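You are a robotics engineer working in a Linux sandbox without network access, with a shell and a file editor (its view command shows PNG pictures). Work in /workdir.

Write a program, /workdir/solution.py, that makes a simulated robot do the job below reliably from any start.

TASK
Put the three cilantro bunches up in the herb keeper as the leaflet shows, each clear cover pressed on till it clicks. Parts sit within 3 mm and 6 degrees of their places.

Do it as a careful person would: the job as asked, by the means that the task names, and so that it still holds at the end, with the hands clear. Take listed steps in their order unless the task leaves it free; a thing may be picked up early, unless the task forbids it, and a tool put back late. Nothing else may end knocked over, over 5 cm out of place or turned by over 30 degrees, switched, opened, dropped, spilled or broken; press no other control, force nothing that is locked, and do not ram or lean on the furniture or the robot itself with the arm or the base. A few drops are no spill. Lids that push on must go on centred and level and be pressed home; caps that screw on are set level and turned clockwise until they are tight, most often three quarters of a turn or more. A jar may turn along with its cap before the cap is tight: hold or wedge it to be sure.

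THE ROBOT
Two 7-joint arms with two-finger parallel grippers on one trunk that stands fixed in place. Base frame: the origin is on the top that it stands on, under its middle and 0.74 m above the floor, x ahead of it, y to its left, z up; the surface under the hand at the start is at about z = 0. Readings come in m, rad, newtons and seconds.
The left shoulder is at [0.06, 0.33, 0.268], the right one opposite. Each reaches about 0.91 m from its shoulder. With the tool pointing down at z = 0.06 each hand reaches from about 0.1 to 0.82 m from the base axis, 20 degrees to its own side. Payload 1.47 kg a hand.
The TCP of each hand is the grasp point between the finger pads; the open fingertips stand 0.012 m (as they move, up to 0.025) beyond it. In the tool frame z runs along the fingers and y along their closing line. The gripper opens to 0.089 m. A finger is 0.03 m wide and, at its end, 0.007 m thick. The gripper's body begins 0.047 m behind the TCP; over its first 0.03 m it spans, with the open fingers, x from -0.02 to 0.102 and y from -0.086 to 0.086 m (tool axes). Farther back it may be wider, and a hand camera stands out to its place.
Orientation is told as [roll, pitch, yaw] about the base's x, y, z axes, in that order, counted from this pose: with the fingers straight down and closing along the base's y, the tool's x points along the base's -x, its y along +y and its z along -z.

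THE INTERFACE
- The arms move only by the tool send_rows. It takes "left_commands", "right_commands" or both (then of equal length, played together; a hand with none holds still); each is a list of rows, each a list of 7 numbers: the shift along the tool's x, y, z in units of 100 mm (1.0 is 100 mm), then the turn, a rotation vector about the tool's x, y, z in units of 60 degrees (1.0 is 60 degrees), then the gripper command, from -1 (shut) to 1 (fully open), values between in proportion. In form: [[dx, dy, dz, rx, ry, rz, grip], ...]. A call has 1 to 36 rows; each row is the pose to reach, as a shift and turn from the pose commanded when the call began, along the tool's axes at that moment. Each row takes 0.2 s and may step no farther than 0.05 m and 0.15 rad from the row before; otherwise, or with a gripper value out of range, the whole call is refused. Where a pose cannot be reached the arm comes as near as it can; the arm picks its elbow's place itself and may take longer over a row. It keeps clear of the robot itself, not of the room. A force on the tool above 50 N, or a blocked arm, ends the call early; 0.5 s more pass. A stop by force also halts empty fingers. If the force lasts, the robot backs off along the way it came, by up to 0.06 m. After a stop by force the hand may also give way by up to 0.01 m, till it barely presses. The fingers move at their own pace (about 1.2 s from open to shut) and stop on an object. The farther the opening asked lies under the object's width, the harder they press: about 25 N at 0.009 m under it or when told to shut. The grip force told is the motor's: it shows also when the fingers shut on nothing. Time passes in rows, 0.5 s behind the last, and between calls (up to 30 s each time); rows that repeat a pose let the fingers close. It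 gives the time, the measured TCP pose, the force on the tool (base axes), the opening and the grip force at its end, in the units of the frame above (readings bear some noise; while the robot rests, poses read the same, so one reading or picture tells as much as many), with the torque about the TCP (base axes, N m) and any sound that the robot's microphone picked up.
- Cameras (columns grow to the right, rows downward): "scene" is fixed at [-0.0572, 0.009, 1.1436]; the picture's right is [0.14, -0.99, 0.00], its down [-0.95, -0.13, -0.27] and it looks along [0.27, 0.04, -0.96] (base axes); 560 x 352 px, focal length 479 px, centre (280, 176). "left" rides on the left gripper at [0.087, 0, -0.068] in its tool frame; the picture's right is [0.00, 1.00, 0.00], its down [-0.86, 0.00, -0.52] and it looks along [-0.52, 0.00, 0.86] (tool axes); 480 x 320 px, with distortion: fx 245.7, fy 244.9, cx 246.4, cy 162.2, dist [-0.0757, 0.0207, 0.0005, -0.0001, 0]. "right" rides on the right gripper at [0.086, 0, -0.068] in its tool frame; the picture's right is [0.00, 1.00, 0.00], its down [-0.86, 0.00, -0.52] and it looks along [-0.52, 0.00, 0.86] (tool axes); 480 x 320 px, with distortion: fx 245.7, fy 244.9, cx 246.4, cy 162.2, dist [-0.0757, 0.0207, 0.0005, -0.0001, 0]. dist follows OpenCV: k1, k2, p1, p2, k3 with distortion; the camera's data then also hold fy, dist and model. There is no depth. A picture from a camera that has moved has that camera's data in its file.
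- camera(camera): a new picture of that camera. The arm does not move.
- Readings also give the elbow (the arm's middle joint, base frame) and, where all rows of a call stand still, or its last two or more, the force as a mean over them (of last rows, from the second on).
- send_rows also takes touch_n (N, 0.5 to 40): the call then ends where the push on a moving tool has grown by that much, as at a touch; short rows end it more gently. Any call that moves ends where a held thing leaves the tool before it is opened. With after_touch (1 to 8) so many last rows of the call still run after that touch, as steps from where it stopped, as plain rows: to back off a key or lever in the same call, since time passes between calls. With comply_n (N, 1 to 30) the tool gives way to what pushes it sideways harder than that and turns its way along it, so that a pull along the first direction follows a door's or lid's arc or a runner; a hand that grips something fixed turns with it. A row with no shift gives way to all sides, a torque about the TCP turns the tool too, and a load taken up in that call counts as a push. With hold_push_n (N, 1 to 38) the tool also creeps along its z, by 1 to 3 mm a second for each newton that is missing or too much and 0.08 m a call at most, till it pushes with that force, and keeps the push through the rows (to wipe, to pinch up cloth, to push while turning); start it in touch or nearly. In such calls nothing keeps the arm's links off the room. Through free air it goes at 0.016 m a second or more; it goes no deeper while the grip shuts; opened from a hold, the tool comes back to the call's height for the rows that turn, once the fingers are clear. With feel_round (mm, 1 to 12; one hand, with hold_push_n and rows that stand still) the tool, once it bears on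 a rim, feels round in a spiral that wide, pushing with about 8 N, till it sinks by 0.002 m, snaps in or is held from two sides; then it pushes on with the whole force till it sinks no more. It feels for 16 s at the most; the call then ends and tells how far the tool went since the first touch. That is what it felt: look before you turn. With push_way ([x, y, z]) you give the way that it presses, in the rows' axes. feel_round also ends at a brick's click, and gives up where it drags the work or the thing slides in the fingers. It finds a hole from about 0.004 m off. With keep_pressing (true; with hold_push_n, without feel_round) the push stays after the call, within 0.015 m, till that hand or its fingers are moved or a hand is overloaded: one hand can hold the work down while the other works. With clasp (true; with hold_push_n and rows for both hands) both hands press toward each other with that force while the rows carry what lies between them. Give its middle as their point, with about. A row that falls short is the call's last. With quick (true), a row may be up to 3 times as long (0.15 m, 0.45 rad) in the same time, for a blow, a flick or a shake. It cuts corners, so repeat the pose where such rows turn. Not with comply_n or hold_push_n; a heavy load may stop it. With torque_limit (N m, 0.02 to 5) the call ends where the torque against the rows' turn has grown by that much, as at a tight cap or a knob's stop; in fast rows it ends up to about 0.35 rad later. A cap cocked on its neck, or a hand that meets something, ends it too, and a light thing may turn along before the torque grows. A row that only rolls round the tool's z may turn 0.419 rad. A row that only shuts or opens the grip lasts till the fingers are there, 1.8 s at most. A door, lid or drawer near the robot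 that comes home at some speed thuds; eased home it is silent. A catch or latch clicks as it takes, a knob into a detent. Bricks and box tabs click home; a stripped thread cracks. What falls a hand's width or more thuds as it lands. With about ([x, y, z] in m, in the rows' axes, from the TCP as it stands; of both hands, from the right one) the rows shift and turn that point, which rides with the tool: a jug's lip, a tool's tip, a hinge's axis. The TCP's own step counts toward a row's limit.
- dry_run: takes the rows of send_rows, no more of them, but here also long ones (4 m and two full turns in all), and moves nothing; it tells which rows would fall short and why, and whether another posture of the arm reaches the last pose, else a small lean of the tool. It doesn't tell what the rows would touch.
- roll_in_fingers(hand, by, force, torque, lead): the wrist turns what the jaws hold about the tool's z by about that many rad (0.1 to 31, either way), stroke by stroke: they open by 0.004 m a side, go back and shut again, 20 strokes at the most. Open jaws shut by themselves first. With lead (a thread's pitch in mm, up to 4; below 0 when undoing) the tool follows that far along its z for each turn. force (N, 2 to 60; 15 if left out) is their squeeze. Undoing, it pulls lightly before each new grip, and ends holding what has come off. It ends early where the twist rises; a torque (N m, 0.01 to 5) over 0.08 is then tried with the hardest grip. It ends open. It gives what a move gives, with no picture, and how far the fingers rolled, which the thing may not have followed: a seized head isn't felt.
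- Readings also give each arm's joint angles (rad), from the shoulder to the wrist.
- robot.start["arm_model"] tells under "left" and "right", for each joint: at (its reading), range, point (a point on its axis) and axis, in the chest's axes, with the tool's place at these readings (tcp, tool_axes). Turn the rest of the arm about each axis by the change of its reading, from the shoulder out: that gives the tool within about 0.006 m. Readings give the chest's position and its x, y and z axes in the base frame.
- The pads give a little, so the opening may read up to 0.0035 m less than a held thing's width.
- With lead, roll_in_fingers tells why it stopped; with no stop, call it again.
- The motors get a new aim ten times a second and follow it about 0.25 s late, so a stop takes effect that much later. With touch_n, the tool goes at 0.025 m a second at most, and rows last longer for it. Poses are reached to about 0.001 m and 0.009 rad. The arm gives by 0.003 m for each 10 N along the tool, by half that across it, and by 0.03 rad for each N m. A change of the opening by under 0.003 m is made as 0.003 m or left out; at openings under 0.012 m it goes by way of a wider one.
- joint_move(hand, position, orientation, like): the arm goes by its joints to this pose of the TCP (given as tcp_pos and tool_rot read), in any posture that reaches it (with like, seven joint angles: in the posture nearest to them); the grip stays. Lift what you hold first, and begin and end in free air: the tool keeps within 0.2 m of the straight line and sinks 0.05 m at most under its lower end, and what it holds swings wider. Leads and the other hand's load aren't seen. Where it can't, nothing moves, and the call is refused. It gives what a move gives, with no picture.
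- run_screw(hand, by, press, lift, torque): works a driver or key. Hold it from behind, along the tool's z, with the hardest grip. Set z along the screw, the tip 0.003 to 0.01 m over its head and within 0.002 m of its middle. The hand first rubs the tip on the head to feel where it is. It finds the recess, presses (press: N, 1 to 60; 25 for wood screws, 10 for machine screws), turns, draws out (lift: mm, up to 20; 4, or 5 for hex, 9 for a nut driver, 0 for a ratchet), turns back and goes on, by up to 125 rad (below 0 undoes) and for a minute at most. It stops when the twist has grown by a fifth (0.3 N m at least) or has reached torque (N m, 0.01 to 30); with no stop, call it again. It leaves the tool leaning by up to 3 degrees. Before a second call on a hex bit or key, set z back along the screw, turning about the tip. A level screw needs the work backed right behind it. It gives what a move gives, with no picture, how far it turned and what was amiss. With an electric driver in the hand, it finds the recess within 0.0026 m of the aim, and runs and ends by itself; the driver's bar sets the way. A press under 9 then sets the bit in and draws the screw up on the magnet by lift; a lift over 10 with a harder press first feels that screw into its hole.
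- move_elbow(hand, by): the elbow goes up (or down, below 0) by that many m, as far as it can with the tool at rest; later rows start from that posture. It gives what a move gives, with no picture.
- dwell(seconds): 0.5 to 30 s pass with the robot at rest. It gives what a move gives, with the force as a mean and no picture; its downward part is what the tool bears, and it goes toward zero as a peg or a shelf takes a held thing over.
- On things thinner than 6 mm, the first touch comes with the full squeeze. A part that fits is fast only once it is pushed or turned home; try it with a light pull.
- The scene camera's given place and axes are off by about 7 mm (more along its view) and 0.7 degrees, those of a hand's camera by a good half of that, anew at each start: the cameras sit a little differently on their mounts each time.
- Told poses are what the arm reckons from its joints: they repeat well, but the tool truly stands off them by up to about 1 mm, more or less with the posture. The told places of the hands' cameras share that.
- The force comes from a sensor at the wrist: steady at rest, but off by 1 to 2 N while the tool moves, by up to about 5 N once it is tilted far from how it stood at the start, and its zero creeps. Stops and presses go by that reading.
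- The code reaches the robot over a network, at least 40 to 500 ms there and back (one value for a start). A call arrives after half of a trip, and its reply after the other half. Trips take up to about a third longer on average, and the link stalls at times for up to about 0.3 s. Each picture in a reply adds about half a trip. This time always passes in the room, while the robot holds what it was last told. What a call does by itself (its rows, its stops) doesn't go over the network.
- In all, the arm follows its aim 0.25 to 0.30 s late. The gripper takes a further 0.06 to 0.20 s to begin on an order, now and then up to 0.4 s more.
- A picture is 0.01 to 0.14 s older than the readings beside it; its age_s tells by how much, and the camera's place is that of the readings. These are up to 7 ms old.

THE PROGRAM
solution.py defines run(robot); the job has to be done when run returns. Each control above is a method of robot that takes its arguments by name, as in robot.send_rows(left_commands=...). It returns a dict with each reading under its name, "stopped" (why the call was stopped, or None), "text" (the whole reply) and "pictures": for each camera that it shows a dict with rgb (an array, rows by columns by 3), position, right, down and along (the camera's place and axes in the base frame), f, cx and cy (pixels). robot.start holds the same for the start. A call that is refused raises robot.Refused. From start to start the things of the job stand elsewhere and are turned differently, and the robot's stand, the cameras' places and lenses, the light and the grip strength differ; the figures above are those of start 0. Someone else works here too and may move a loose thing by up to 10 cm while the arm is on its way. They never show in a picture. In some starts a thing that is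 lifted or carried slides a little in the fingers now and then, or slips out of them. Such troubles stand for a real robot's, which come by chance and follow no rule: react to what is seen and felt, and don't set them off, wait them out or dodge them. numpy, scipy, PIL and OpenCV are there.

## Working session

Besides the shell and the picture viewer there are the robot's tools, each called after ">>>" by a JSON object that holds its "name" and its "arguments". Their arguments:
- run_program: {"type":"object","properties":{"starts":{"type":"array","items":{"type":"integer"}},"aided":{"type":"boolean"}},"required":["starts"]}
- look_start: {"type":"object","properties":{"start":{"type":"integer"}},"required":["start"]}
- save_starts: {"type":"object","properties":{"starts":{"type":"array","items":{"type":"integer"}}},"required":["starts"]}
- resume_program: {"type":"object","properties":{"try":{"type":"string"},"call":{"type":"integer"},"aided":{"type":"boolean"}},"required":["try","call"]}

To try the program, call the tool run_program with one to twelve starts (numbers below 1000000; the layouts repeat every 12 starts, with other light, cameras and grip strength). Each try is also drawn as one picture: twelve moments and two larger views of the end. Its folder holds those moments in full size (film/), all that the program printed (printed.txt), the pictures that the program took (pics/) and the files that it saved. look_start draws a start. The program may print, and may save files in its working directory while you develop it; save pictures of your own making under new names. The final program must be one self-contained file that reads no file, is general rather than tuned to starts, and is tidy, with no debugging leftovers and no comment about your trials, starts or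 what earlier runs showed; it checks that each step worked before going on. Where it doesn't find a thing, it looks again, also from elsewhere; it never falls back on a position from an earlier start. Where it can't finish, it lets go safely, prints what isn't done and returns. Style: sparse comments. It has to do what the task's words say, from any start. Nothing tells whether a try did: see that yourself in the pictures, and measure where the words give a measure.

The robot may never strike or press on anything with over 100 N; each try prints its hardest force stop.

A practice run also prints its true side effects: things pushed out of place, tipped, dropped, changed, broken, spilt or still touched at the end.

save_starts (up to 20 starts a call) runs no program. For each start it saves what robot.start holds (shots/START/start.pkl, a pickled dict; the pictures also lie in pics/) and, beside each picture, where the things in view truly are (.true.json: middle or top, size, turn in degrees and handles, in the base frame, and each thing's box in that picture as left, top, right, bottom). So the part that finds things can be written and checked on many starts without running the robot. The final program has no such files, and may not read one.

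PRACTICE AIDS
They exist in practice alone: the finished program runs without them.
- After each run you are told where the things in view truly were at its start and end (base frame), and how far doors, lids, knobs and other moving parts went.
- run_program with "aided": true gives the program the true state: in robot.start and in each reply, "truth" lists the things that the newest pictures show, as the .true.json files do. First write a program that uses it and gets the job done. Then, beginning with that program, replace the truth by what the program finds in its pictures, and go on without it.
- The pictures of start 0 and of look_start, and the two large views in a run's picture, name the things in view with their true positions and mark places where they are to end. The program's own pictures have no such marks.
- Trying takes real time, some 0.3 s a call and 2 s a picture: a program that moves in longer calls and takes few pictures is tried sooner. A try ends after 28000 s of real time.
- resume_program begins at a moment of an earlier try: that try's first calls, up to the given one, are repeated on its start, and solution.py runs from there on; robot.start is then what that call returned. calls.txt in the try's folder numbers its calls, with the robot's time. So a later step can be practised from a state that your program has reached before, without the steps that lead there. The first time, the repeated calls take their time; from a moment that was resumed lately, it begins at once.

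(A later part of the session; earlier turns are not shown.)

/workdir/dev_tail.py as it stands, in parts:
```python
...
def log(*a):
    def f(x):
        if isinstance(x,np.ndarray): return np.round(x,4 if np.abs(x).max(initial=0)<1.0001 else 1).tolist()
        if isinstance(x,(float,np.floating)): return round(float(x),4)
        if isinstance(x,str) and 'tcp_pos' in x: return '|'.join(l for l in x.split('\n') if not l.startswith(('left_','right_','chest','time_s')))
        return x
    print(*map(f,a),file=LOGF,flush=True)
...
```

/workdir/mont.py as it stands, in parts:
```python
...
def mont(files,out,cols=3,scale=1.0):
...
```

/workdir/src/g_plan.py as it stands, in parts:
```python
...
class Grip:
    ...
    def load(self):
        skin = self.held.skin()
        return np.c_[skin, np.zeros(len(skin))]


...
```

View /workdir/runs/008_start1/film.png

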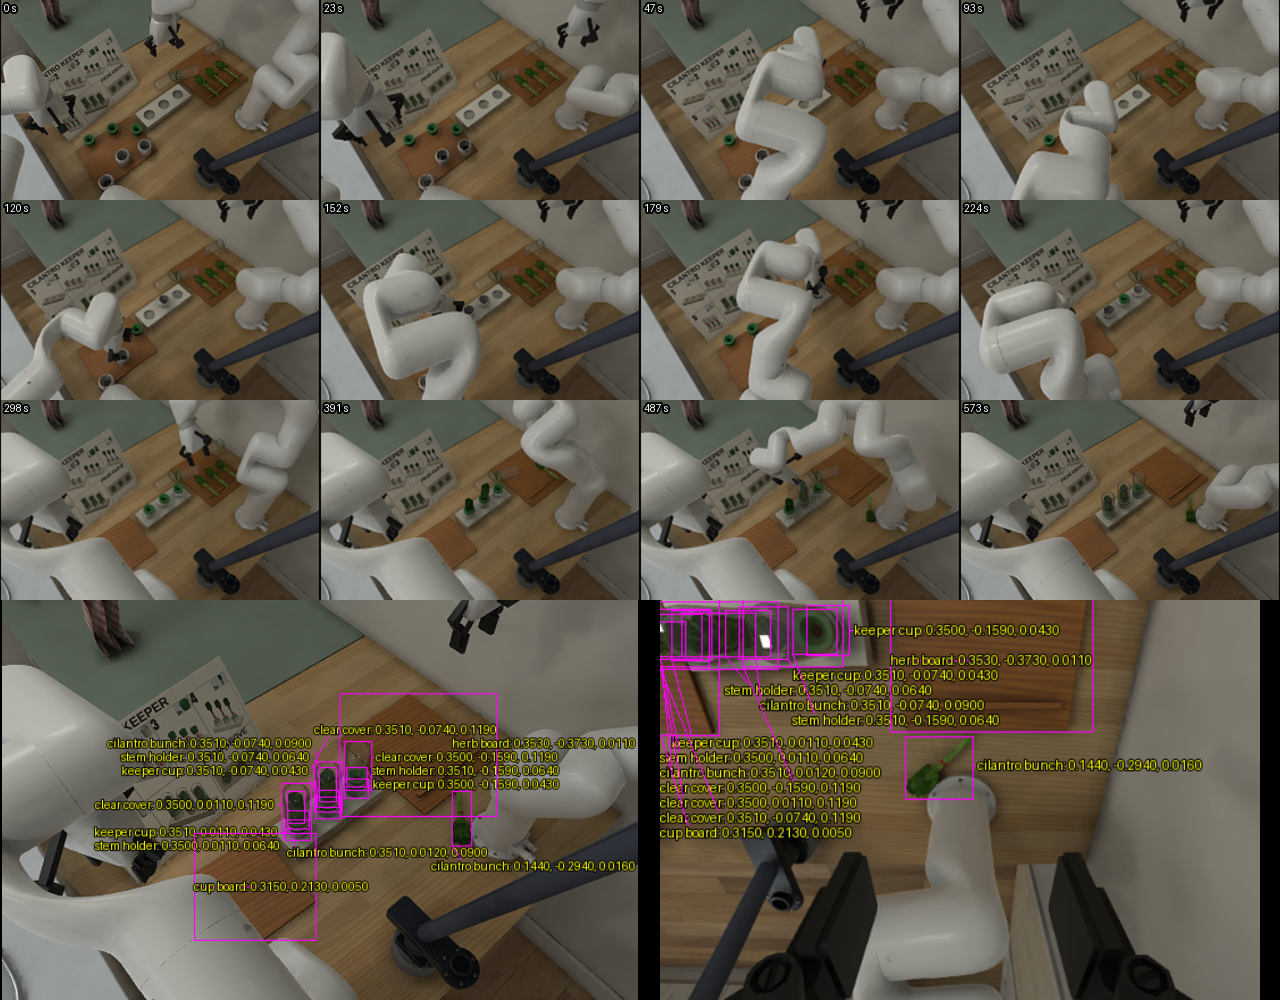

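```bash
cd /workdir; cat src/a_head.py src/c_arm.py src/g_plan.py src/h_scene.py
```

```text
"""Puts three cilantro bunches up in the herb keeper: cups, stem holders, bunches, covers."""
import heapq
from functools import lru_cache

import cv2
import numpy as np
from scipy import ndimage
from scipy.spatial.transform import Rotation

X, Y, Z = np.eye(3)
DOWN = np.diag([-1.0, 1.0, -1.0])
MIRROR = np.diag([1.0, -1.0, 1.0])
SIDES = ("left", "right")


class Trouble(Exception):
    """A step did not work out."""


def norm(v):
    return np.sqrt(np.einsum("...i,...i", v, v))


def unit(v):
    return v / np.maximum(norm(v), 1e-12)[..., None]


def turn(rotvec):
    return Rotation.from_rotvec(rotvec).as_matrix()


def rotvec(R):
    return Rotation.from_matrix(R).as_rotvec()


def axis_turn(angle, i, j):
    angle = np.asarray(angle, float)
    R = np.zeros(angle.shape + (3, 3))
    R[..., 3 - i - j, 3 - i - j] = 1
    R[..., i, i] = R[..., j, j] = np.cos(angle)
    R[..., j, i] = np.sin(angle)
    R[..., i, j] = -R[..., j, i]
    return R


def rot_z(angle):
    return axis_turn(angle, 0, 1)


def rot_y(angle):
    return axis_turn(angle, 2, 0)


def heading(angle):
    return np.stack([np.cos(angle), np.sin(angle), 0 * angle], -1)


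def angle_between(a, b):
    return np.arccos(np.clip((a * b).sum(-1), -1, 1))


def swing(a, b):
    """The shortest turn that takes direction a to b."""
    return turn(unit(np.cross(a, b)) * angle_between(a, b))


def frame_about(axis, x=None):
    """Axes (as columns) whose z is the given one and whose x is near the given one."""
    x = unit(np.cross(Z if abs(axis[2]) < 0.7 else X, axis) if x is None else x - (x @ axis) * axis)
    return np.stack([x, np.cross(axis, x), axis], -1)


# ---------------------------------------------------------------- moving an arm

class Arm:
    def __init__(self, robot, side):
        self.robot, self.side, self.outward = robot, side, 1 if side == "left" else -1
        self.read(robot.start)
        self.aim = (self.p, self.R)
        self.asked = self.opening
        self.lens = Lens(robot.start["pictures"][side], self.p, self.R)
        self.grip = None

    def read(self, reply):
        self.reply = reply
        self.p = np.array(reply[self.side + "_tcp_pos"])
        self.R = Rotation.from_euler("xyz", reply[self.side + "_tool_rot"]).as_matrix() @ DOWN
        self.q = np.array(reply[self.side + "_joint angles"])
        self.opening = reply[self.side + "_opening"]
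        self.force = np.array(reply[self.side + "_contact_force"])
        return reply

    def balls(self, fine=False):
        return np.vstack([hand_balls(self.opening, fine)] + ([self.grip.load()] if self.grip else []))

    def picture(self):
        return self.robot.camera(camera=self.side)["pictures"][self.side]

    def view(self):
        return View(self.picture(), self.lens).hide_fingers(self.opening)

    def body(self):
        links = link_points(self.side, *link_frames(self.side, self.q))
        hand = self.balls()
        return Balls(np.vstack([links, tool_points(self.p, self.R, hand)]), np.r_[LINK_BALLS[:, 3], hand[:, 3]] + 0.01)

    def send(self, rows, **options):
        grip = float(np.clip(2 * self.asked / FULL_OPENING - 1, -1, 1))
        rows = [[*map(float, row), grip] for row in rows]
        try:
            return self.read(self.robot.send_rows(**{self.side + "_commands": rows}, **options))
        except self.robot.Refused as refusal:
            raise Trouble(f"a move was refused: {refusal}") from refusal

    def move(self, p, R=None, step=0.03, **options):
        """A straight move of the tool; returns why it stopped, if it did."""
        p0, R0 = self.aim
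        R = R0 if R is None else R
        shift, spin = (p - p0) @ R0, rotvec(R0.T @ R)
        count = int(np.clip(np.ceil(max(norm(shift) / step, norm(spin) / 0.1)), 1, 36))
        row = np.r_[shift * 10, spin * 3 / np.pi]
        stopped = self.send([row * k / count for k in range(1, count + 1)], **options)["stopped"]
        self.aim = (self.p, self.R) if stopped or set(options) - {"touch_n"} else (p, R)
        return stopped

    def set_opening(self, opening):
        self.asked = float(np.clip(opening, 0, FULL_OPENING))
        self.send([np.zeros(6)])

    def joint_step(self, q):
        p, R = tool_pose(self.side, q)
        angles = Rotation.from_matrix(R @ DOWN.T).as_euler("xyz")
        self.read(self.robot.joint_move(hand=self.side, position=p.tolist(), orientation=angles.tolist(),
                                        like=q.tolist()))
        self.aim = (self.p, self.R) if self.reply["stopped"] else (p, R)
        if self.reply["stopped"]:
            raise Trouble("the arm was stopped on its way: " + self.reply["stopped"])

    def joint_line(self, q, depth=0):
        """Goes straight in joint space, in pieces that are short enough for joint_move."""
        way = tool_pose(self.side, np.linspace(self.q, q, 15))[0]
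        bow = norm(np.cross(way - way[0], unit(way[-1] - way[0]))).max()
        stray = max(bow, norm(way - (way[0] + way[-1]) / 2).max() - norm(way[-1] - way[0]) / 2)
        if depth >= 4 or (stray < 0.15 and way[:, 2].min() > way[[0, -1], 2].min() - 0.035):
            try:
                return self.joint_step(q)
            except self.robot.Refused as refusal:
                log("refused", depth, refusal, self.q, q)
                if depth >= 4:
                    raise Trouble(f"a move was refused: {refusal}") from refusal
        self.joint_line((self.q + q) / 2, depth + 1)
        return self.joint_line(q, depth + 1)


# ---------------------------------------------------------------- planning grasps

CLUTTER_TOP = 0.135  # no loose part reaches higher
ROLLS = np.radians(np.arange(0, 360, 10))


class Grip:
    """A part as it sits between the fingers, in the tool frame."""

    def __init__(self, held, width, cost=0.0):
        self.held, self.width, self.cost = held, width, cost

    def tool_poses(self, part, rolls):
        R = frame_about(part.axis) @ rot_z(rolls) @ frame_about(self.held.axis, Y).T
        return part.centre - R @ self.held.centre, R

    def nearest_pose(self, part, R):
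        """The tool pose for having the part there that is turned least from R."""
        R = swing(R @ self.held.axis, part.axis) @ R
        return part.centre - R @ self.held.centre, R

    def part(self, p, R):
        return Part(self.held.kind, p + R @ self.held.centre, R @ self.held.axis)

    def drop(self, top):
        """How far above its seat the part has to be let go for the fingers to stay above top."""
        kind = self.held.kind
        fingers = hand_balls(self.width, True)
        fingers = fingers[clearance(self.held.rods(), fingers[:, None, :3], fingers[:, 3:]) < 0.012]
        reach = ((fingers[:, :3] - self.held.centre) @ self.held.axis - fingers[:, 3]).min()
        return max(top + 0.002 - kind.seat - reach, 0) if kind in (HOLDER, BUNCH) else 0.0

    def load(self):
        skin = self.held.skin()
        return np.c_[skin, np.zeros(len(skin))]


def list_grips(kind):
    """Grips that leave the hand clear of the part, the surest first. Lean is the tool's angle to the part's axis."""
    grips = []
    for rank, (height, width) in enumerate(kind.holds):
        hand = hand_balls(width + 0.004, fine=True)
        for lean in np.radians([0] + [way * a for a in (15, 30, 45, 55, 65, 75, 90, 105, 120, 135) for way in (1, -1)]):
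            axis = np.array([np.sin(lean), 0, -np.cos(lean)])
            for depth in (0.017, 0.012, 0.008, 0.005):
                held = Part(kind, (finger_tip(width) - depth) * Z - height * axis, axis)
                margin = np.where(hand[:, 2] > -0.02, 0.0, 0.005)
                if clearance(held.rods(), hand[:, :3], hand[:, 3] + margin) > 0:
                    cost = 0.3 * rank + 0.7 * (abs(lean) - kind.lean) ** 2 + (0.017 - depth) ** 2 * 8000
                    cost += (lean > 0.6) * (1.5 if kind is BUNCH else 0.3)  # the camera would not see the lower end
                    grips.append(Grip(held, width, cost))
    return sorted(grips, key=lambda grip: grip.cost)


def near(obstacles, point, reach):
    return [obstacle for obstacle in obstacles if obstacle.distance(point[None])[0] < reach]


def hand_gaps(obstacles, p, R, balls):
    """Clearance of the hand; its body, which is known less well than the fingers, is taken to be larger."""
    return clearance(obstacles, tool_points(p, R, balls), balls[:, 3] + np.where(balls[:, 2] < -0.04, 0.004, 0))


def straight(a, b):
    return np.linspace(a, b, int(norm(b - a) / 0.035) + 2)[1:]


def tightness(gap, wanted):
    return np.maximum(1 - gap / wanted, 0) ** 2


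def lowest(p, R, balls):
    return (tool_points(p, R, balls)[..., 2] - balls[:, 3]).min(-1)


def best_postures(arm, space, R, stops):
    """Postures at the first stop from which the tool can go straight through the others, and their costs."""
    first = all_postures(arm.side, stops[0], R, 36)
    gap = np.minimum(space.gaps(first)[0], 0.05) if len(first) else np.zeros(0)
    cost = 0.12 * norm(first - arm.q) + 0.1 * np.abs(first[:, 1] - 0.2) + tightness(gap, 0.05)
    keep = np.argsort(cost + 99 * (gap < 0.012))[:min(14, (gap >= 0.012).sum())]
    first, gap, q = first[keep], gap[keep], first[keep]
    for p in np.vstack([straight(a, b) for a, b in zip(stops, stops[1:])] + [np.zeros((0, 3))]):
        if not len(q):
            break
        after = follow(arm.side, q, p, R)
        keep = within_limits(after, 0.15) & (np.abs(after - q).max(-1) < 0.35)
        first, q = first[keep], after[keep]
        gap = np.minimum(gap[keep], space.gaps(q)[0]) if len(q) else gap[keep]
    first, gap = first[gap > 0.01], gap[gap > 0.01]
    cost = 0.12 * norm(first - arm.q) + 1.5 * tightness(gap, 0.045) + tightness(np.abs(np.sin(first[:, 5])), 0.3)
    return first[np.argsort(cost)], np.sort(cost)


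class Approach:
    """The tool, turned as R, goes from start to p and on to end; postures are those that the arm may start in."""

    def __init__(self, cost, postures, R, start, p, end, opening):
        self.cost, self.postures, self.R, self.opening = cost, postures, R, opening
        self.start, self.p, self.end = start, p, end


def passes(obstacles, a, b, R, balls):
    return hand_gaps(obstacles, np.linspace(a, b, int(norm(b - a) / 0.012) + 2), R, balls).min() > 0.0005


def back_off(obstacles, p, R, balls):
    """A place behind p on the tool's axis, above all loose parts if that can be."""
    needed = (CLUTTER_TOP - lowest(p, R, balls)) / max(-R[2, 2], 0.3)
    for length in np.unique(np.clip([needed, 0.7 * needed, 0], 0.06, 0.15))[::-1]:
        start = p - length * R[:, 2]
        if hand_gaps(obstacles, start, R, balls) > 0.006 and passes(obstacles, p, start, R, balls):
            return start
    return None


class Moves:
    """The ways for an arm to have a part at some pose in some grip: one for each roll about the part's axis."""

    def __init__(self, arm, others, part, grip):
        self.arm, self.others, self.part, self.grip = arm, others, part, grip
        self.close_by = near(others, part.centre, 0.35)
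        p, R = grip.tool_poses(part, ROLLS)
        usable = (R[:, 2, 2] < 0.05) & (np.abs(R[:, 2, 1]) < 0.6)
        self.p, self.R = p[usable], R[usable]
        self.costs = (0.25 * angle_between(self.R[:, :, 0], arm.R[:, 0]) / np.pi + 0.3 * (1 + self.R[:, 2, 2])
                      + 3 * self.R[:, 2, 1] ** 2)

    def gaps(self, opening, obstacles):
        gaps, open_ = np.full(len(self.p), -1.0), np.isfinite(self.costs)
        if open_.any():
            gaps[open_] = hand_gaps(obstacles, self.p[open_], self.R[open_], hand_balls(opening, True))
        return gaps

    def bound(self):
        return self.costs.min(initial=np.inf)

    def best(self):
        space = Space(self.arm.side, self.others, hand_balls(0.07))
        best, found = None, 0
        for i in np.argsort(self.costs)[:18]:
            if not np.isfinite(self.costs[i]) or found == 4 or (best and self.costs[i] + 0.15 >= best.cost):
                break
            stops = self.stops(i)
            postures, extra = best_postures(self.arm, space, self.R[i], stops) if stops else ((), ())
            found += len(extra) > 0
            if len(extra) and (best is None or self.costs[i] + extra[0] < best.cost):
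                best = Approach(self.costs[i] + extra[0], postures, self.R[i], *stops, self.openings[i])
        return best


class Pick(Moves):
    """Going to a part along the tool's axis and lifting it."""

    def __init__(self, arm, others, part, grip):
        super().__init__(arm, others, part, grip)
        around = near(self.close_by, part.centre, 0.22)
        shut = self.gaps(grip.width, around)
        self.costs[shut < 0.001] = np.inf
        openings = np.minimum(grip.width + np.array([0.024, 0.016, 0.010]), FULL_OPENING)
        gaps = np.array([np.minimum(shut, self.gaps(opening, around + part.rods())) for opening in openings])
        costs = np.where(gaps > 0.001, 1.5 * tightness(gaps, 0.009), np.inf)
        self.openings, self.costs = openings[costs.argmin(0)], self.costs + costs.min(0)

    def stops(self, i):
        p, R = self.p[i], self.R[i]
        start = back_off(self.close_by + self.part.rods(), p, R, hand_balls(self.openings[i], True))
        if start is None:
            return None
        balls = np.vstack([hand_balls(self.grip.width, True), self.grip.load() - [0, 0, 0, 0.008]])
        rise = np.clip(CLUTTER_TOP + 0.008 - lowest(p, R, balls), 0.04, 0.15)
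        ways = [Z] + [unit(Z + lean * a) for lean in (0.4, 0.9) for a in (-R[:, 2], *directions([90], 45))]
        for end in [p + length * way for length in (rise, 0.06) for way in ways]:
            if hand_gaps(self.close_by, end, R, balls) > 0.012 and passes(self.close_by, p, end, R, balls):
                return start, p, end
        return None


class Put(Moves):
    """Lowering a held part to its goal from a height of lead above it, and drawing back."""

    def __init__(self, arm, others, goal, grip, lead):
        super().__init__(arm, others, goal, grip)
        self.lead, self.opening = lead, min(grip.width + 0.014, FULL_OPENING)
        self.openings = np.full(len(self.p), self.opening)
        around = near(self.close_by, goal.centre, 0.22)
        gaps = np.minimum(self.gaps(grip.width + 0.003, around), self.gaps(self.opening, around))
        self.costs += np.where(gaps > 0.0005, 1.5 * tightness(gaps, 0.012), np.inf)

    def stops(self, i):
        p, R = self.p[i], self.R[i]
        start = p + self.lead * Z
        end = back_off(self.close_by + self.part.rods(), p, R, hand_balls(self.opening, True))
        free = end is not None and passes(self.close_by, p, start, R, hand_balls(self.grip.width + 0.003, True))
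        return (start, p, end) if free else None


def plan_transfer(arm, part, obstacles, put_for, limit=8.0):
    """The best (cost, grip, pick, put) under a limit for taking a part to a goal; put_for gives a grip's Put."""
    queue = [(grip.cost + 0.5, k, grip, None, None) for k, grip in enumerate(GRIPS[part.kind])]
    best, tried = None, 0
    while queue and queue[0][0] < (best[0] - 0.5 if best else limit) and tried < (5 if best else 30):
        _, k, grip, pick, put = heapq.heappop(queue)
        if pick is None:
            pick = Pick(arm, obstacles, part, grip)
            if pick.bound() < limit:
                put = put_for(grip)
                heapq.heappush(queue, (grip.cost + pick.bound() + put.bound(), k, grip, pick, put))
            continue
        tried += 1
        pick = pick.best()
        put = pick and put.best()
        if put and grip.cost + pick.cost + put.cost < (best[0] if best else limit):
            best = (grip.cost + pick.cost + put.cost, grip, pick, put)
    return best


GRIPS = {kind: list_grips(kind) for kind in KINDS}


# ---------------------------------------------------------------- what is where

class Scene:
    """All that is known of the table."""

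    def __init__(self, keeper, views, scene_eye):
        self.keeper, self.scene_eye = keeper, scene_eye
        self.loose, self.boards = [], []
        self.slots = [[], [], []]
        self.measure_room(views, 0.02)

    def measure_room(self, views, margin):
        self.easel = Easel(views, margin)
        self.edges = table_edge(views, 1), table_edge(views, -1)
        log("room", self.easel.pose, self.easel.met, np.array(self.edges))

    def measure_boards(self, views):
        y = self.keeper.pose[1]
        herbs = find_board(views, HERB_BOARD, (y - 0.42, y - 0.15))
        rail = Box(herbs.centre - 0.107 * herbs.R[:, 0], herbs.R, (0.007, 0.112, 0.022))
        self.boards = [find_board(views, CUP_BOARD, (y + 0.15, y + 0.42)), herbs, rail]

    def fixtures(self):
        left, right = self.edges
        level = np.eye(3)
        return [Box((0, 0, -0.5), level, (2, 2, 0.5)), Box((0, right - 0.5, 0), level, (2, 0.5, 2)),
                Box((0, left + 0.502, COUNTER_TOP - 0.018), level, (2, 0.5, 0.02)),
                Box((0, left + 0.58, 0), level, (2, 0.5, COUNTER_TOP + 0.11)),
                Rod((0, 0, 0), (0, 0, 0.25), 0.08), Rod((0, 0, 0.1), (-0.12, 0, 1), 0.05),
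                Balls(self.scene_eye[None], 0.09), self.easel, self.keeper.box()] + self.boards

    def goal(self, kind, slot):
        return Part(kind, self.keeper.socket(slot) + kind.seat * Z, Z)

    def put_up(self):
        return [self.goal(kind, slot) for slot, kinds in enumerate(self.slots) for kind in kinds]

    def solids(self, without=None):
        parts = [part for part in self.loose if part is not without] + self.put_up()
        return self.fixtures() + [rod for part in parts for rod in part.rods()]

    def open_slots(self, kind):
        return [slot for slot in (1, 0, 2) if len(self.slots[slot]) == KINDS.index(kind)]

    def top(self, slot):
        return max([BASE_TOP] + [kind.seat + kind.high for kind in self.slots[slot]])

    def missing(self, kind):
        return 3 - sum(part.kind is kind for part in self.loose + self.put_up())

    def update(self, views, kinds=KINDS):
        """Checks the loose parts that these views show, and looks in them for the missing ones."""
        for part in list(self.loose):
            seen = best_views(views, part.centre)
            if len(seen) > 1:
                self.loose.remove(part)
                again = confirm(part, seen)
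                self.loose += [again] if again else []
        for kind in kinds:
            if self.missing(kind) > 0:
                solids = [self.easel, self.keeper.box()] + [r for part in self.loose + self.put_up() for r in part.rods()]
                self.loose += find_parts(kind, views, (0.04, self.edges[1]), (0.8, self.edges[0] + 0.01), solids,
                                         self.missing(kind))
```

```bash
cd /workdir; cat src/f_shapes.py; cat dev_tail.py
```

```text
# ---------------------------------------------------------------- the parts

class Shape:
    """A solid of revolution. Its section runs from the bottom up the outside and down the inside, in mm."""

    GRAIN = 0.00025

    def __init__(self, section, middle):
        self.section = (np.array(section, float) - [0, middle]) / 1000
        self.radius, self.low, self.high = self.section[:, 0].max(), self.section[:, 1].min(), self.section[:, 1].max()
        self.ahead = np.roll(self.section, -1, 0)
        self.face = unit((self.ahead - self.section) @ [[0, -1], [1, 0]])
        self.corner = unit(self.face + np.roll(self.face, 1, 0))
        cells = np.round((self.section - [0, self.low]) / self.GRAIN).astype(np.int32) + [0, 4]
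        self.solid = cv2.fillPoly(np.zeros(cells.max(0)[::-1] + 4, np.float32), [cells], 1)

    def contains(self, points):
        cells = np.stack([np.hypot(points[..., 0], points[..., 1]), points[..., 2] - self.low], -1) / self.GRAIN
        return sample(self.solid, cells + [0, 4]) > 0.5

    def edges(self, eye, outline_only, step=0.004):
        """Points and tangents of the edges seen from an eye; on the outline they run so that the solid is inside."""
        curves, bearing, distance = [], np.arctan2(eye[1], eye[0]), np.hypot(eye[0], eye[1])
        for (r, h), (r2, h2), face, corner in zip(self.section, self.ahead, self.face, self.corner):
            if r > 0:
                points, tangents = circle(r, h, int(2 * np.pi * r / step) + 4)
                curves.append((points, tangents, np.cross(tangents, Z) * corner[0] + corner[1] * Z))
            graze = (r - face[1] * (eye[2] - h) / face[0]) / distance if face[0] > 0.3 else 2
            for side in (1, -1) if abs(graze) < 1 else ():
                out = heading(bearing + side * np.arccos(graze))
                points, tangents = line(out * r + h * Z, out * r2 + h2 * Z, int(abs(h2 - h) / step * 1.5))
                curves.append((points, tangents, out * face[0] + face[1] * Z + 0 * points))
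        points, tangents, outward = joined(curves)
        ray = unit(eye - points)
        reach = np.arange(0.0005, min(self.high - self.low + 2 * self.radius, 0.08), 0.001)[:, None, None] * ray
        keep = ~self.contains(points + 0.0006 * outward + reach).any(0)
        if outline_only:
            keep &= ~self.contains(points + 0.0006 * outward - reach).any(0)
        flip = np.sign((np.cross(ray, tangents) * outward).sum(-1, keepdims=True))
        return points[keep], (tangents * flip)[keep]


class Kind:
    """A kind of part. Sizes are given in mm from its lower end and kept in m from its centre.

    Its shape shows in the map named by colour, and finely in the one named by edge. Rods (from, to, radius) enclose
    it. Holds are (height, width) of the places to grip, the best first; seat is the z of its lower end when put up."""

    def __init__(self, name, colour, edge, centre, section, rods, holds, seat, lean=0.0, inset=0.0025,
                 least_met=0.52):
        self.name, self.colour, self.edge, self.inset, self.least_met = name, colour, edge, inset, least_met
        self.shape, self.lean = Shape(section, centre), lean
        self.rods = (np.array(rods, float) - [centre, centre, 0]) / 1000
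        self.holds = (np.array(holds, float) - [centre, 0]) / 1000
        self.low, self.high = self.rods[:, 0].min(), self.rods[:, 1].max()
        self.seat = (seat + centre) / 1000


CUP = Kind("cup", "pale", "rgb", 29,
           section=[(0, 0), (23, 0), (24, 1), (24, 41), (28, 43), (28, 48), (24, 48), (24, 58), (21.6, 58), (20.6, 4),
                    (0, 4)],
           rods=[(0, 58, 24), (42, 48, 28)], holds=[(45.5, 56), (20, 48), (10, 48)], seat=12)
HOLDER = Kind("stem holder", "emerald", "rgb", 18,
              section=[(7.2, 0), (19.7, 0), (20.3, 26), (23.4, 26), (23.4, 36), (16.3, 36), (7.2, 26)],
              rods=[(0, 26, 20.3), (26, 36, 23.4)], holds=[(31, 47)], seat=44)
BUNCH = Kind("bunch", "green", "greenness", 62, section=[(0, 0), (5.8, 0), (5.8, 58.5), (0, 58.5)],
             rods=[(0, 67, 6), (67, 81, 9), (81, 144, 21)], holds=[(52, 12), (45, 12)], seat=16, lean=1.2)
COVER = Kind("cover", "ring", "greenness", 3.5, section=[(27, 0), (28, 0), (28, 7), (27, 7)],
             rods=[(0, 106, 28), (106, 112, 24)], holds=[(72, 55), (88, 55), (56, 55), (40, 55)], seat=60,
             inset=0.001, least_met=0.42)
KINDS = (CUP, HOLDER, BUNCH, COVER)
GLASS = Shape([(0, 7), (27.5, 7), (27.5, 103), (20, 112), (0, 112)], 3.5)


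class Part:
    """A part with its pose, how well that fitted the pictures, and those pictures."""

    def __init__(self, kind, centre, axis, met=1.0, views=()):
        self.kind, self.centre, self.axis, self.met, self.views = kind, centre, unit(axis), met, list(views)

    def at(self, height):
        return self.centre + height * self.axis

    def matches(self, other, distance, angle):
        return norm(self.centre - other.centre) < distance and angle_between(self.axis, other.axis) < angle

    def rods(self):
        return [Rod(self.at(a), self.at(b), radius) for a, b, radius in self.kind.rods]

    def skin(self):
        """Points on the enclosing rods."""
        local = [circle(r, h, 8 if r > 0.01 else 3)[0] for a, b, r in self.kind.rods
                 for h in np.linspace(a, b, int((b - a) / 0.03) + 2)]
        return self.centre + np.vstack(local) @ frame_about(self.axis).T


class PartFit:
    """Edges of a part. Parameters: shifts along, and turns about the first two of, the given axes."""

    def __init__(self, shape, views, centre, axes):
        self.shape, self.views, self.centre, self.axes = shape, views, centre, axes

    def pose(self, x):
        return self.centre + self.axes @ x[:3], self.axes @ turn([x[3], x[4], 0])

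    def edges(self, x, channel):
        centre, R = self.pose(x)
        return [(view, *self.shape.edges((view.eye - centre) @ R, channel != "rgb")) for view in self.views]

    def place(self, x, view, local):
        centre, R = self.pose(x)
        return local @ R.T + centre


def fit_part(guess, views, reaches=(5, 4, 3), axes=None, spread=(.01, .01, .01, .3, .3)):
    kind = guess.kind
    model = PartFit(kind.shape, views, guess.centre, frame_about(guess.axis) if axes is None else axes)
    stages = [(kind.colour, reach) for reach in reaches] + [(kind.edge, reach) for reach in (2, 1.5, 1.5)]
    x, met = fit_edges(model, np.zeros(5), np.array(spread), stages)
    centre, R = model.pose(x)
    return Part(kind, centre, R[:, 2], met, views)


def directions(tilts, step):
    return np.vstack([heading(np.linspace(0, 2 * np.pi, max(1, round(360 * np.sin(t) / step)), endpoint=False))
                      * np.sin(t) + np.cos(t) * Z for t in np.radians(tilts)])


def contrast(shape, centre, axis, views, maps, shifts, inset, outset, cap=1.0):
    """By how much a map is higher just inside a shape's outline than outside, for each shift of the shape."""
    R, total, count = frame_about(axis), 0, 0
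    for view, colour in zip(views, maps):
        points, tangents = shape.edges((view.eye - centre) @ R, True, 0.007)
        uv, normal = view.normals(points @ R.T + centre, tangents @ R.T)
        normal *= view.focal[0] / norm(view.eye - centre)
        uv = uv + (view.project(centre + shifts) - view.project(centre))[:, None]
        shown = sample(view.open, uv)
        step = sample(colour, uv - inset * normal) - sample(colour, uv + outset * normal)
        total += (np.clip(step / cap, -1, 1) * shown).sum(1)
        count += 0.8 * shown.sum(1) + 0.2 * len(points)
    return total / np.maximum(count, 1)


def outline_guesses(kind, views, spot, axes, shifts):
    """For each axis the place near a spot that suits the kind's colour best; the best guess first."""
    maps = [cv2.GaussianBlur(getattr(view, kind.colour), (0, 0), 1) for view in views]
    guesses = []
    for axis in axes:
        score = contrast(kind.shape, spot, axis, views, maps, shifts, kind.inset, 0.0035)
        guesses.append(Part(kind, spot + shifts[score.argmax()], axis, score.max()))
    return sorted(guesses, key=lambda part: -part.met)


def rest_patterns(kind):
    """Ways in which a part may rest, as (height of its centre, axes to try, pattern for probe)."""
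    if kind is COVER:
        poses = [(z, a) for z in (0.028, 0.036) for a in directions([90], 15)[:12]] + [(0.004, Z), (0.012, Z)]
        return [(z, [a], [("ring", circle(0.028, 0, 24)[0] @ frame_about(a).T + z * Z, 1)]) for z, a in poses]
    if kind is BUNCH:
        stems = np.linspace(-0.05, -0.01, 8)[:, None]
        return [(z, [a], [("green", stems * a + z * Z, 0.5), ("band", np.array([z * Z]), 0.5)]
                 + [("green", stems * a + side * np.cross(a, Z) + z * Z, -0.25) for side in (0.016, -0.016)])
                for z in (0.016, 0.028) for a in directions([90], 10)]
    core, around = circle(0.012, 0, 8)[0], circle(0.05, 0, 16)[0]
    return [(z, directions([0, 22, 88, 180], 20), [(kind.colour, core + z * Z, 1), (kind.colour, around + z * Z, -0.7)])
            for z in (0.024, 0.036)]


def glass_side(cover, views):
    """The cover with its axis toward where the glass tints the wood, and how clear that was."""
    maps = [cv2.blur(view.blueness, (3, 3)) for view in views]
    tint = [contrast(GLASS, cover.centre, way * cover.axis, views, maps, np.zeros((1, 3)), 0.007, 0.004, 0.1)[0]
            for way in (1, -1)]
    way = np.sign(cover.axis[2]) if abs(cover.axis[2]) > 0.7 else np.sign(tint[0] - tint[1])
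    return Part(COVER, cover.centre, way * cover.axis, cover.met, views), max(tint)


def best_views(views, point, count=5):
    return sorted((view for view in views if view.sees(point)), key=lambda view: norm(view.eye - point))[:count]


def colour_match(part, views):
    """How well the pictures' colours bear a fitted part out."""
    kind = part.kind
    maps = [getattr(view, kind.colour) for view in views]
    match = contrast(kind.shape, part.centre, part.axis, views, maps, np.zeros((1, 3)), kind.inset, 0.0035)[0]
    if kind is BUNCH:
        match = min(match, np.mean([sample(view.band, view.project(part.centre)) for view in views]))
    return match


def confirm(part, views, **options):
    """The part fitted afresh to these views, or None if they don't show it about there."""
    part = fit_part(part, views, **options)
    match = colour_match(part, views)
    log("confirm", part.kind.name, part.centre, part.axis, len(views), "met", part.met, match)
    return part if part.met > 0.85 * part.kind.least_met and match > 0.15 else None


def identify(kind, views, spot, axes):
    """The part that lies at a spot, if there is one."""
    ticks = np.arange(-3, 4) * 0.003
    guesses = outline_guesses(kind, views, spot, axes, grid(ticks, ticks, ticks[1:-1]))
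    if guesses[0].met < 0.1:
        return None
    unlike = []
    for guess in guesses:
        if len(unlike) < 4 and all(guess.axis @ other.axis < 0.85 for other in unlike):
            unlike.append(guess)
    part = max((fit_part(guess, views) for guess in unlike), key=lambda part: part.met + 0.04 * part.axis[2])
    match, tint = colour_match(part, views), 1.0
    if kind is COVER:
        part, tint = glass_side(part, views)
    log("identify", kind.name, part.centre, part.axis, len(views), guesses[0].met, "met", part.met, match, tint)
    return part if part.met > kind.least_met and match > 0.2 and tint > 0.12 else None


def find_parts(kind, views, low, high, solids, wanted):
    """Loose parts of a kind between two corners of the table, outside the given solids."""
    rests = rest_patterns(kind)
    places, scores = probe(views, low, high, 0.004, [pattern for _, _, pattern in rests])
    spots, score = places + np.array([z for z, _, _ in rests])[scores.argmax(0), None] * Z, scores.max(0)
    score[clearance(solids, spots[:, None], 0.0) < 0.004] = 0
    parts = []
    for _ in range(wanted + 10):
        i = score.argmax()
        if len(parts) == wanted or score[i] < 0.12:
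            break
        seen = best_views(views, spots[i])
        part = identify(kind, seen, spots[i], rests[scores[:, i].argmax()][1]) if len(seen) > 1 else None
        if (part and 0 < part.centre[2] < 0.08 and clearance(solids, part.skin(), 0.0) > -0.012
                and not any(part.matches(other, 0.012, 0.5) for other in parts)):
            parts.append(part)
            solids = solids + part.rods()
            score[clearance(part.rods(), spots[:, None], 0.0) < (0.002 if kind is COVER else 0.015)] = 0
        score[norm(spots - spots[i]) < 0.022] = 0
    return parts




# dev
import pickle,traceback,time
LOGF=open('log.txt','w');SAVED=[];TRUTH=[None];T0=time.process_time()
NAMES={'cup':'keeper cup','stem holder':'stem holder','bunch':'cilantro bunch','cover':'clear cover'}
def log(*a):
    def f(x):
        if isinstance(x,np.ndarray): return np.round(x,4 if np.abs(x).max(initial=0)<1.0001 else 1).tolist()
        if isinstance(x,(float,np.floating)): return round(float(x),4)
        if isinstance(x,str) and 'tcp_pos' in x: return '|'.join(l for l in x.split('\n') if not l.startswith(('left_','right_','chest','time_s')))
        return x
    print(*map(f,a),file=LOGF,flush=True)
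def report_part(tag,p,job):
    T=TRUTH[0]
    if not T: return
    m=p.at((p.kind.low+p.kind.high)/2);T=[t for t in T if t['name']==NAMES[p.kind.name]]
    if T:
        t=min(T,key=lambda t:norm(m-t['centre']));log('   TRUE',tag,p.kind.name,t['centre'],'tilt',t['tilt'],'est-true',np.round((m-t['centre'])*1000,1).tolist(),round(np.degrees(angle_between(p.axis,Z)),1),
          'base',[t['centre'] for t in TRUTH[0] if 'base' in t['name']])
def report(job):
    log('loose',[(p.kind.name,np.round(p.centre,3).tolist(),round(np.degrees(angle_between(p.axis,Z)))) for p in job.scene.loose],'cpu',time.process_time()-T0)
class Spy:
    def __init__(s,r): s.r=r;s.n=0
    def __getattr__(s,k):
        f=getattr(s.r,k)
        if k in('start','Refused'): return f
        def g(**a):
            r=f(**a);s.n+=1
            if r.get('truth'): TRUTH[0]=r['truth']['things'] if isinstance(r['truth'],dict) else r['truth']
            if k=='camera':
                A=[x for x in JOB[0].arms if x.side==a['camera']]
                SAVED.append(dict(call=s.n,cam=a['camera'],pic=r['pictures'][a['camera']],truth=TRUTH[0],opening=A[0].opening if A else None));log('  pic',len(SAVED)-1,'call',s.n)
            if r.get('stopped') and 'touch' not in r['stopped']: log('  STOP call',s.n,k,r['stopped'])
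            return r
        return g
JOB=[None];_init=Job.__init__;_run=run
def _i(s,robot): _init(s,robot);JOB[0]=s
Job.__init__=_i
def run(robot):
    try: _run(Spy(robot))
    except Exception: log(traceback.format_exc());print('EXC',traceback.format_exc().splitlines()[-1])
    finally:
        j=JOB[0];log('end cpu',time.process_time()-T0,'t',max(a.reply['time_s'] for a in j.arms))
        pickle.dump(dict(shots=SAVED,lens={a.side:dict(a.lens.__dict__) for a in j.arms},start=robot.start['pictures'],keeper=j.scene and j.scene.keeper.pose),open('shots.pkl','wb'))
```

```bash
cd /workdir; cat > lg.sh <<'E'
#!/bin/bash
# lg.sh run from-pattern
sed -n "/${2:-keeper}/,\$p" runs/$1/log.txt | grep -v "^  pic\|^travel\|^confirm\|^let go" | sed 's/left joints allow.*//; s/right joints allow.*//; s/the force on the tool changed by as much as was asked; the commanded pose now lies on the row.s line, as far along as the tool got/TOUCH/; s/base \[\[.*//' | cut -c1-${3:-260}
E
chmod +x lg.sh; ./lg.sh 008_start1 "take bunch" | head -8; ./lg.sh 008_start5 "take bunch"; cat runs/008_start1/printed.txt | head; ls runs/008_start1; sed -n 168,190p runs/008_start1/calls.txt | cut -c1-200
```

```text
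take bunch [0.2897, -0.2981, 0.031] [0.9998, 0.0035, -0.0202] grip [-0.0139, 0.0, 0.0032] [-0.8192, 0.0, -0.5736] costs 0.5403 1.0638 R [-0.59, -0.0021, -0.8074] [-0.8074, -0.0029, 0.59]
   TRUE before bunch [0.3, -0.298, 0.03] tilt 90 est-true [-1.4, 0.4, 1.7] 89.7 
at part None [-0.0001, 0.0004, 0.0002] [-0.2, 0.1, 0.4]
shut 0.01 19.8 [-0.3, 0.1, 0.4]
lifted None 0.0096 [-0.2, -0.7, 0.0]
refused 0 it found no way there; nothing moved [-1.7, 0.5, 2.0, 2.5, -0.2, 1.5, -2.6] [-1.3, -0.3, 2.4, 2.1, -0.6, 1.5, -0.7]
put 1 1.6978 [0.4096, -0.7094, -0.5736] [-0.2868, 0.4967, -0.8192]
hold [-2.5, 0.7, 1.2] 5.3224
take bunch [0.2324, -0.2909, 0.0306] [1.0, 0.007, -0.0045] grip [-0.0091, 0.0, 0.0127] [-0.9063, 0.0, -0.4226] costs 0.651 1.2811 R [-0.4255, -0.1603, -0.8906] [-0.9049, 0.0671, 0.4203]
   TRUE before bunch [0.242, -0.289, 0.03] tilt 90 est-true [0.1, -0.7, 0.6] 90.6 
at part None [-0.0002, -0.0001, 0.0003] [-0.7, 0.2, -0.5]
shut 0.0095 16.1 [-1.1, 0.2, -0.1]
lifted None 0.0095 [-0.9, 0.2, -0.5]
put 1 2.2553 [-0.9063, 0.0, -0.4226] [0.4226, 0.0, -0.9063]
hold [-1.8, 0.8, 2.2] 3.3438
   TRUE held bunch [0.297, -0.074, 0.197] tilt 1 est-true [-0.9, -2.0, 0.6] 3.3 
hold [-0.361, 0.1488, 0.722] 1.7692
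   TRUE held bunch [0.3, -0.073, 0.164] tilt 2 est-true [-2.3, -2.5, 0.2] 1.7 
base from here [1.1, -0.1, -2.4] 0.3337
over [-0.2, -0.0, 42.7] [-0.1352, -0.1792, -0.0892] [-1.2, 0.2, 0.4]
down None [0.4, -0.2, -3.6] [-1.6, -0.4, 1.1] 
   TRUE down bunch [0.301, -0.074, 0.114] tilt 1 est-true [-1.8, -0.5, 0.0] 0.1 
   TRUE put bunch [0.296, -0.076, 0.09] tilt 8 est-true [2.8, 1.6, -2.0] 0.0 
end cpu 80.8778 t 341.1
calls.txt
film
film.png
log.txt
pics
printed.txt
shots.pkl
solution.py
168 297.7 s joint_move
169 299.4 s send_rows
170 299.6 s camera
171 301.4 s send_rows
172 303.8 s send_rows
173 305.6 s send_rows
174 307.7 s send_rows
175 307.9 s camera
176 311.9 s joint_move
177 313.8 s joint_move
178 314.0 s camera
179 315.6 s send_rows
180 315.8 s camera
181 316.9 s send_rows
182 319.6 s send_rows
183 319.8 s camera
184 321.5 s send_rows
185 323.9 s send_rows
186 324.0 s camera
187 348.2 s send_rows
188 350.6 s joint_move
189 356.1 s joint_move
190 357.0 s send_rows
```

```bash
cd /workdir; python3 - <<'E'
import json
t=json.load(open('shots/1/pics/000_scene.true.json')) if __import__('os').path.exists('shots/1/pics/000_scene.true.json') else None
import glob;print(glob.glob('shots/1/*'),glob.glob('shots/1/pics/*'))
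import pickle
D=pickle.load(open('runs/008_start1/shots.pkl','rb'))
for i,s in enumerate(D['shots']):
    if 165<s['call']<215:
        print(i,s['call'],round(s['opening'],4),[ {k:v for k,v in t.items() if k not in('name','box','size')} for t in s['truth'] if 'bunch' in t['name']][:3])
E
```

```text
['shots/1/start.pkl', 'shots/1/pics'] ['shots/1/pics/000_scene.png', 'shots/1/pics/000_left.json', 'shots/1/pics/000_left.png', 'shots/1/pics/000_scene.json', 'shots/1/pics/000_scene.true.json', 'shots/1/pics/000_right.true.json', 'shots/1/pics/000_right.png', 'shots/1/pics/000_left.true.json', 'shots/1/pics/000_right.json']
55 166 0.0608 [{'centre': [0.3, -0.298, 0.03], 'yaw': -90.0, 'tilt': 90, 'foot_top_z': [0.01, 0.049]}, {'centre': [0.3, -0.373, 0.03], 'yaw': -90.0, 'tilt': 90, 'foot_top_z': [0.01, 0.049]}, {'centre': [0.3, -0.448, 0.03], 'yaw': -90.0, 'tilt': 90, 'foot_top_z': [0.01, 0.049]}]
56 170 0.036 [{'centre': [0.3, -0.298, 0.03], 'yaw': -90.0, 'tilt': 90, 'foot_top_z': [0.01, 0.049]}, {'centre': [0.3, -0.373, 0.03], 'yaw': -90.0, 'tilt': 90, 'foot_top_z': [0.01, 0.049]}, {'centre': [0.3, -0.448, 0.03], 'yaw': -90.0, 'tilt': 90, 'foot_top_z': [0.01, 0.049]}]
57 175 0.0096 [{'centre': [0.3, -0.25, 0.149], 'yaw': -90.0, 'tilt': 90, 'foot_top_z': [0.13, 0.169]}, {'centre': [0.3, -0.373, 0.03], 'yaw': -90.0, 'tilt': 90, 'foot_top_z': [0.01, 0.049]}, {'centre': [0.3, -0.448, 0.03], 'yaw': -90.0, 'tilt': 90, 'foot_top_z': [0.01, 0.049]}]
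58 178 0.0096 [{'centre': [0.351, -0.076, 0.198], 'yaw': -150.0, 'tilt': 0, 'foot_top_z': [0.126, 0.27]}, {'centre': [0.3, -0.373, 0.03], 'yaw': -90.0, 'tilt': 90, 'foot_top_z': [0.01, 0.049]}, {'centre': [0.3, -0.448, 0.03], 'yaw': -90.0, 'tilt': 90, 'foot_top_z': [0.01, 0.049]}]
59 180 0.0096 [{'centre': [0.35, -0.075, 0.164], 'yaw': -150.0, 'tilt': 6, 'foot_top_z': [0.09, 0.237]}, {'centre': [0.3, -0.373, 0.03], 'yaw': -90.0, 'tilt': 90, 'foot_top_z': [0.01, 0.049]}, {'centre': [0.3, -0.448, 0.03], 'yaw': -90.0, 'tilt': 90, 'foot_top_z': [0.01, 0.049]}]
60 183 0.0092 [{'centre': [0.35, -0.075, 0.123], 'yaw': -150.0, 'tilt': 4, 'foot_top_z': [0.05, 0.196]}, {'centre': [0.3, -0.373, 0.03], 'yaw': -90.0, 'tilt': 90, 'foot_top_z': [0.01, 0.049]}, {'centre': [0.3, -0.448, 0.03], 'yaw': -90.0, 'tilt': 90, 'foot_top_z': [0.01, 0.049]}]
61 186 0.026 [{'centre': [0.352, -0.078, 0.09], 'yaw': -160.0, 'tilt': 7, 'foot_top_z': [0.016, 0.164]}, {'centre': [0.3, -0.373, 0.03], 'yaw': -90.0, 'tilt': 90, 'foot_top_z': [0.01, 0.049]}, {'centre': [0.3, -0.448, 0.03], 'yaw': -90.0, 'tilt': 90, 'foot_top_z': [0.01, 0.049]}]
62 191 0.036 [{'centre': [0.352, -0.078, 0.09], 'yaw': -160.0, 'tilt': 7, 'foot_top_z': [0.016, 0.164]}, {'centre': [0.3, -0.373, 0.03], 'yaw': -90.0, 'tilt': 90, 'foot_top_z': [0.01, 0.049]}, {'centre': [0.3, -0.448, 0.03], 'yaw': -90.0, 'tilt': 90, 'foot_top_z': [0.01, 0.049]}]
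63 196 0.0088 [{'centre': [0.352, -0.078, 0.09], 'yaw': -160.0, 'tilt': 7, 'foot_top_z': [0.016, 0.164]}, {'centre': [0.3, -0.373, 0.157], 'yaw': -90.0, 'tilt': 90, 'foot_top_z': [0.138, 0.177]}, {'centre': [0.3, -0.448, 0.03], 'yaw': -90.0, 'tilt': 90, 'foot_top_z': [0.01, 0.049]}]
64 199 0.0088 [{'centre': [0.352, -0.078, 0.09], 'yaw': -160.0, 'tilt': 7, 'foot_top_z': [0.016, 0.164]}, {'centre': [0.35, 0.011, 0.197], 'yaw': 60.0, 'tilt': 0, 'foot_top_z': [0.124, 0.269]}, {'centre': [0.3, -0.448, 0.03], 'yaw': -90.0, 'tilt': 90, 'foot_top_z': [0.01, 0.049]}]
65 201 0.0088 [{'centre': [0.352, -0.078, 0.09], 'yaw': -160.0, 'tilt': 7, 'foot_top_z': [0.016, 0.164]}, {'centre': [0.35, 0.011, 0.163], 'yaw': 60.0, 'tilt': 0, 'foot_top_z': [0.091, 0.235]}, {'centre': [0.3, -0.448, 0.03], 'yaw': -90.0, 'tilt': 90, 'foot_top_z': [0.01, 0.049]}]
66 204 0.0088 [{'centre': [0.352, -0.078, 0.09], 'yaw': -160.0, 'tilt': 7, 'foot_top_z': [0.016, 0.164]}, {'centre': [0.35, 0.011, 0.114], 'yaw': 60.0, 'tilt': 0, 'foot_top_z': [0.042, 0.186]}, {'centre': [0.3, -0.448, 0.03], 'yaw': -90.0, 'tilt': 90, 'foot_top_z': [0.01, 0.049]}]
67 207 0.0264 [{'centre': [0.351, -0.078, 0.09], 'yaw': -162.0, 'tilt': 7, 'foot_top_z': [0.016, 0.164]}, {'centre': [0.345, 0.012, 0.09], 'yaw': 77.0, 'tilt': 7, 'foot_top_z': [0.016, 0.164]}, {'centre': [0.3, -0.448, 0.03], 'yaw': -90.0, 'tilt': 90, 'foot_top_z': [0.01, 0.049]}]
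68 212 0.0364 [{'centre': [0.351, -0.078, 0.09], 'yaw': -162.0, 'tilt': 7, 'foot_top_z': [0.016, 0.164]}, {'centre': [0.345, 0.012, 0.09], 'yaw': 77.0, 'tilt': 7, 'foot_top_z': [0.016, 0.164]}, {'centre': [0.3, -0.448, 0.03], 'yaw': -90.0, 'tilt': 90, 'foot_top_z': [0.01, 0.049]}]
69 214 0.0364 [{'centre': [0.351, -0.078, 0.09], 'yaw': -162.0, 'tilt': 7, 'foot_top_z': [0.016, 0.164]}, {'centre': [0.345, 0.012, 0.09], 'yaw': 77.0, 'tilt': 7, 'foot_top_z': [0.016, 0.164]}, {'centre': [0.3, -0.448, 0.03], 'yaw': -90.0, 'tilt': 90, 'foot_top_z': [0.01, 0.049]}]
```

```bash
cd /workdir; python3 - <<'E'
import pickle,cv2,numpy as np
from mont import mont
D=pickle.load(open('runs/008_start1/shots.pkl','rb'))
S=D['shots']
print([t for t in S[57]['truth'] if 'bunch' in t['name']][0])
mont([S[i]['pic']['rgb'] for i in (56,57,59,60,61,63,65,66,67)],'v/a.png',3,1)
E
cat mont.py; ls v | head -50
```

```text
{'name': 'cilantro bunch', 'centre': [0.3, -0.25, 0.149], 'size': [0.041, 0.039, 0.144], 'yaw': -90.0, 'tilt': 90, 'foot_top_z': [0.13, 0.169]}
import sys,cv2,numpy as np
def mont(files,out,cols=3,scale=1.0):
    ims=[cv2.imread(f) if isinstance(f,str) else f for f in files]
    ims=[cv2.resize(i,None,fx=scale,fy=scale,interpolation=cv2.INTER_CUBIC) for i in ims]
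    h=max(i.shape[0] for i in ims);w=max(i.shape[1] for i in ims)
    rows=(len(ims)+cols-1)//cols
    M=np.zeros((rows*h,cols*w,3),np.uint8)
    for k,i in enumerate(ims):
        M[k//cols*h:k//cols*h+i.shape[0],k%cols*w:k%cols*w+i.shape[1]]=i
    cv2.imwrite(out,M)
if __name__=='__main__':
    mont(sys.argv[4:],sys.argv[1],int(sys.argv[2]),float(sys.argv[3]))
a.png
b.png
```

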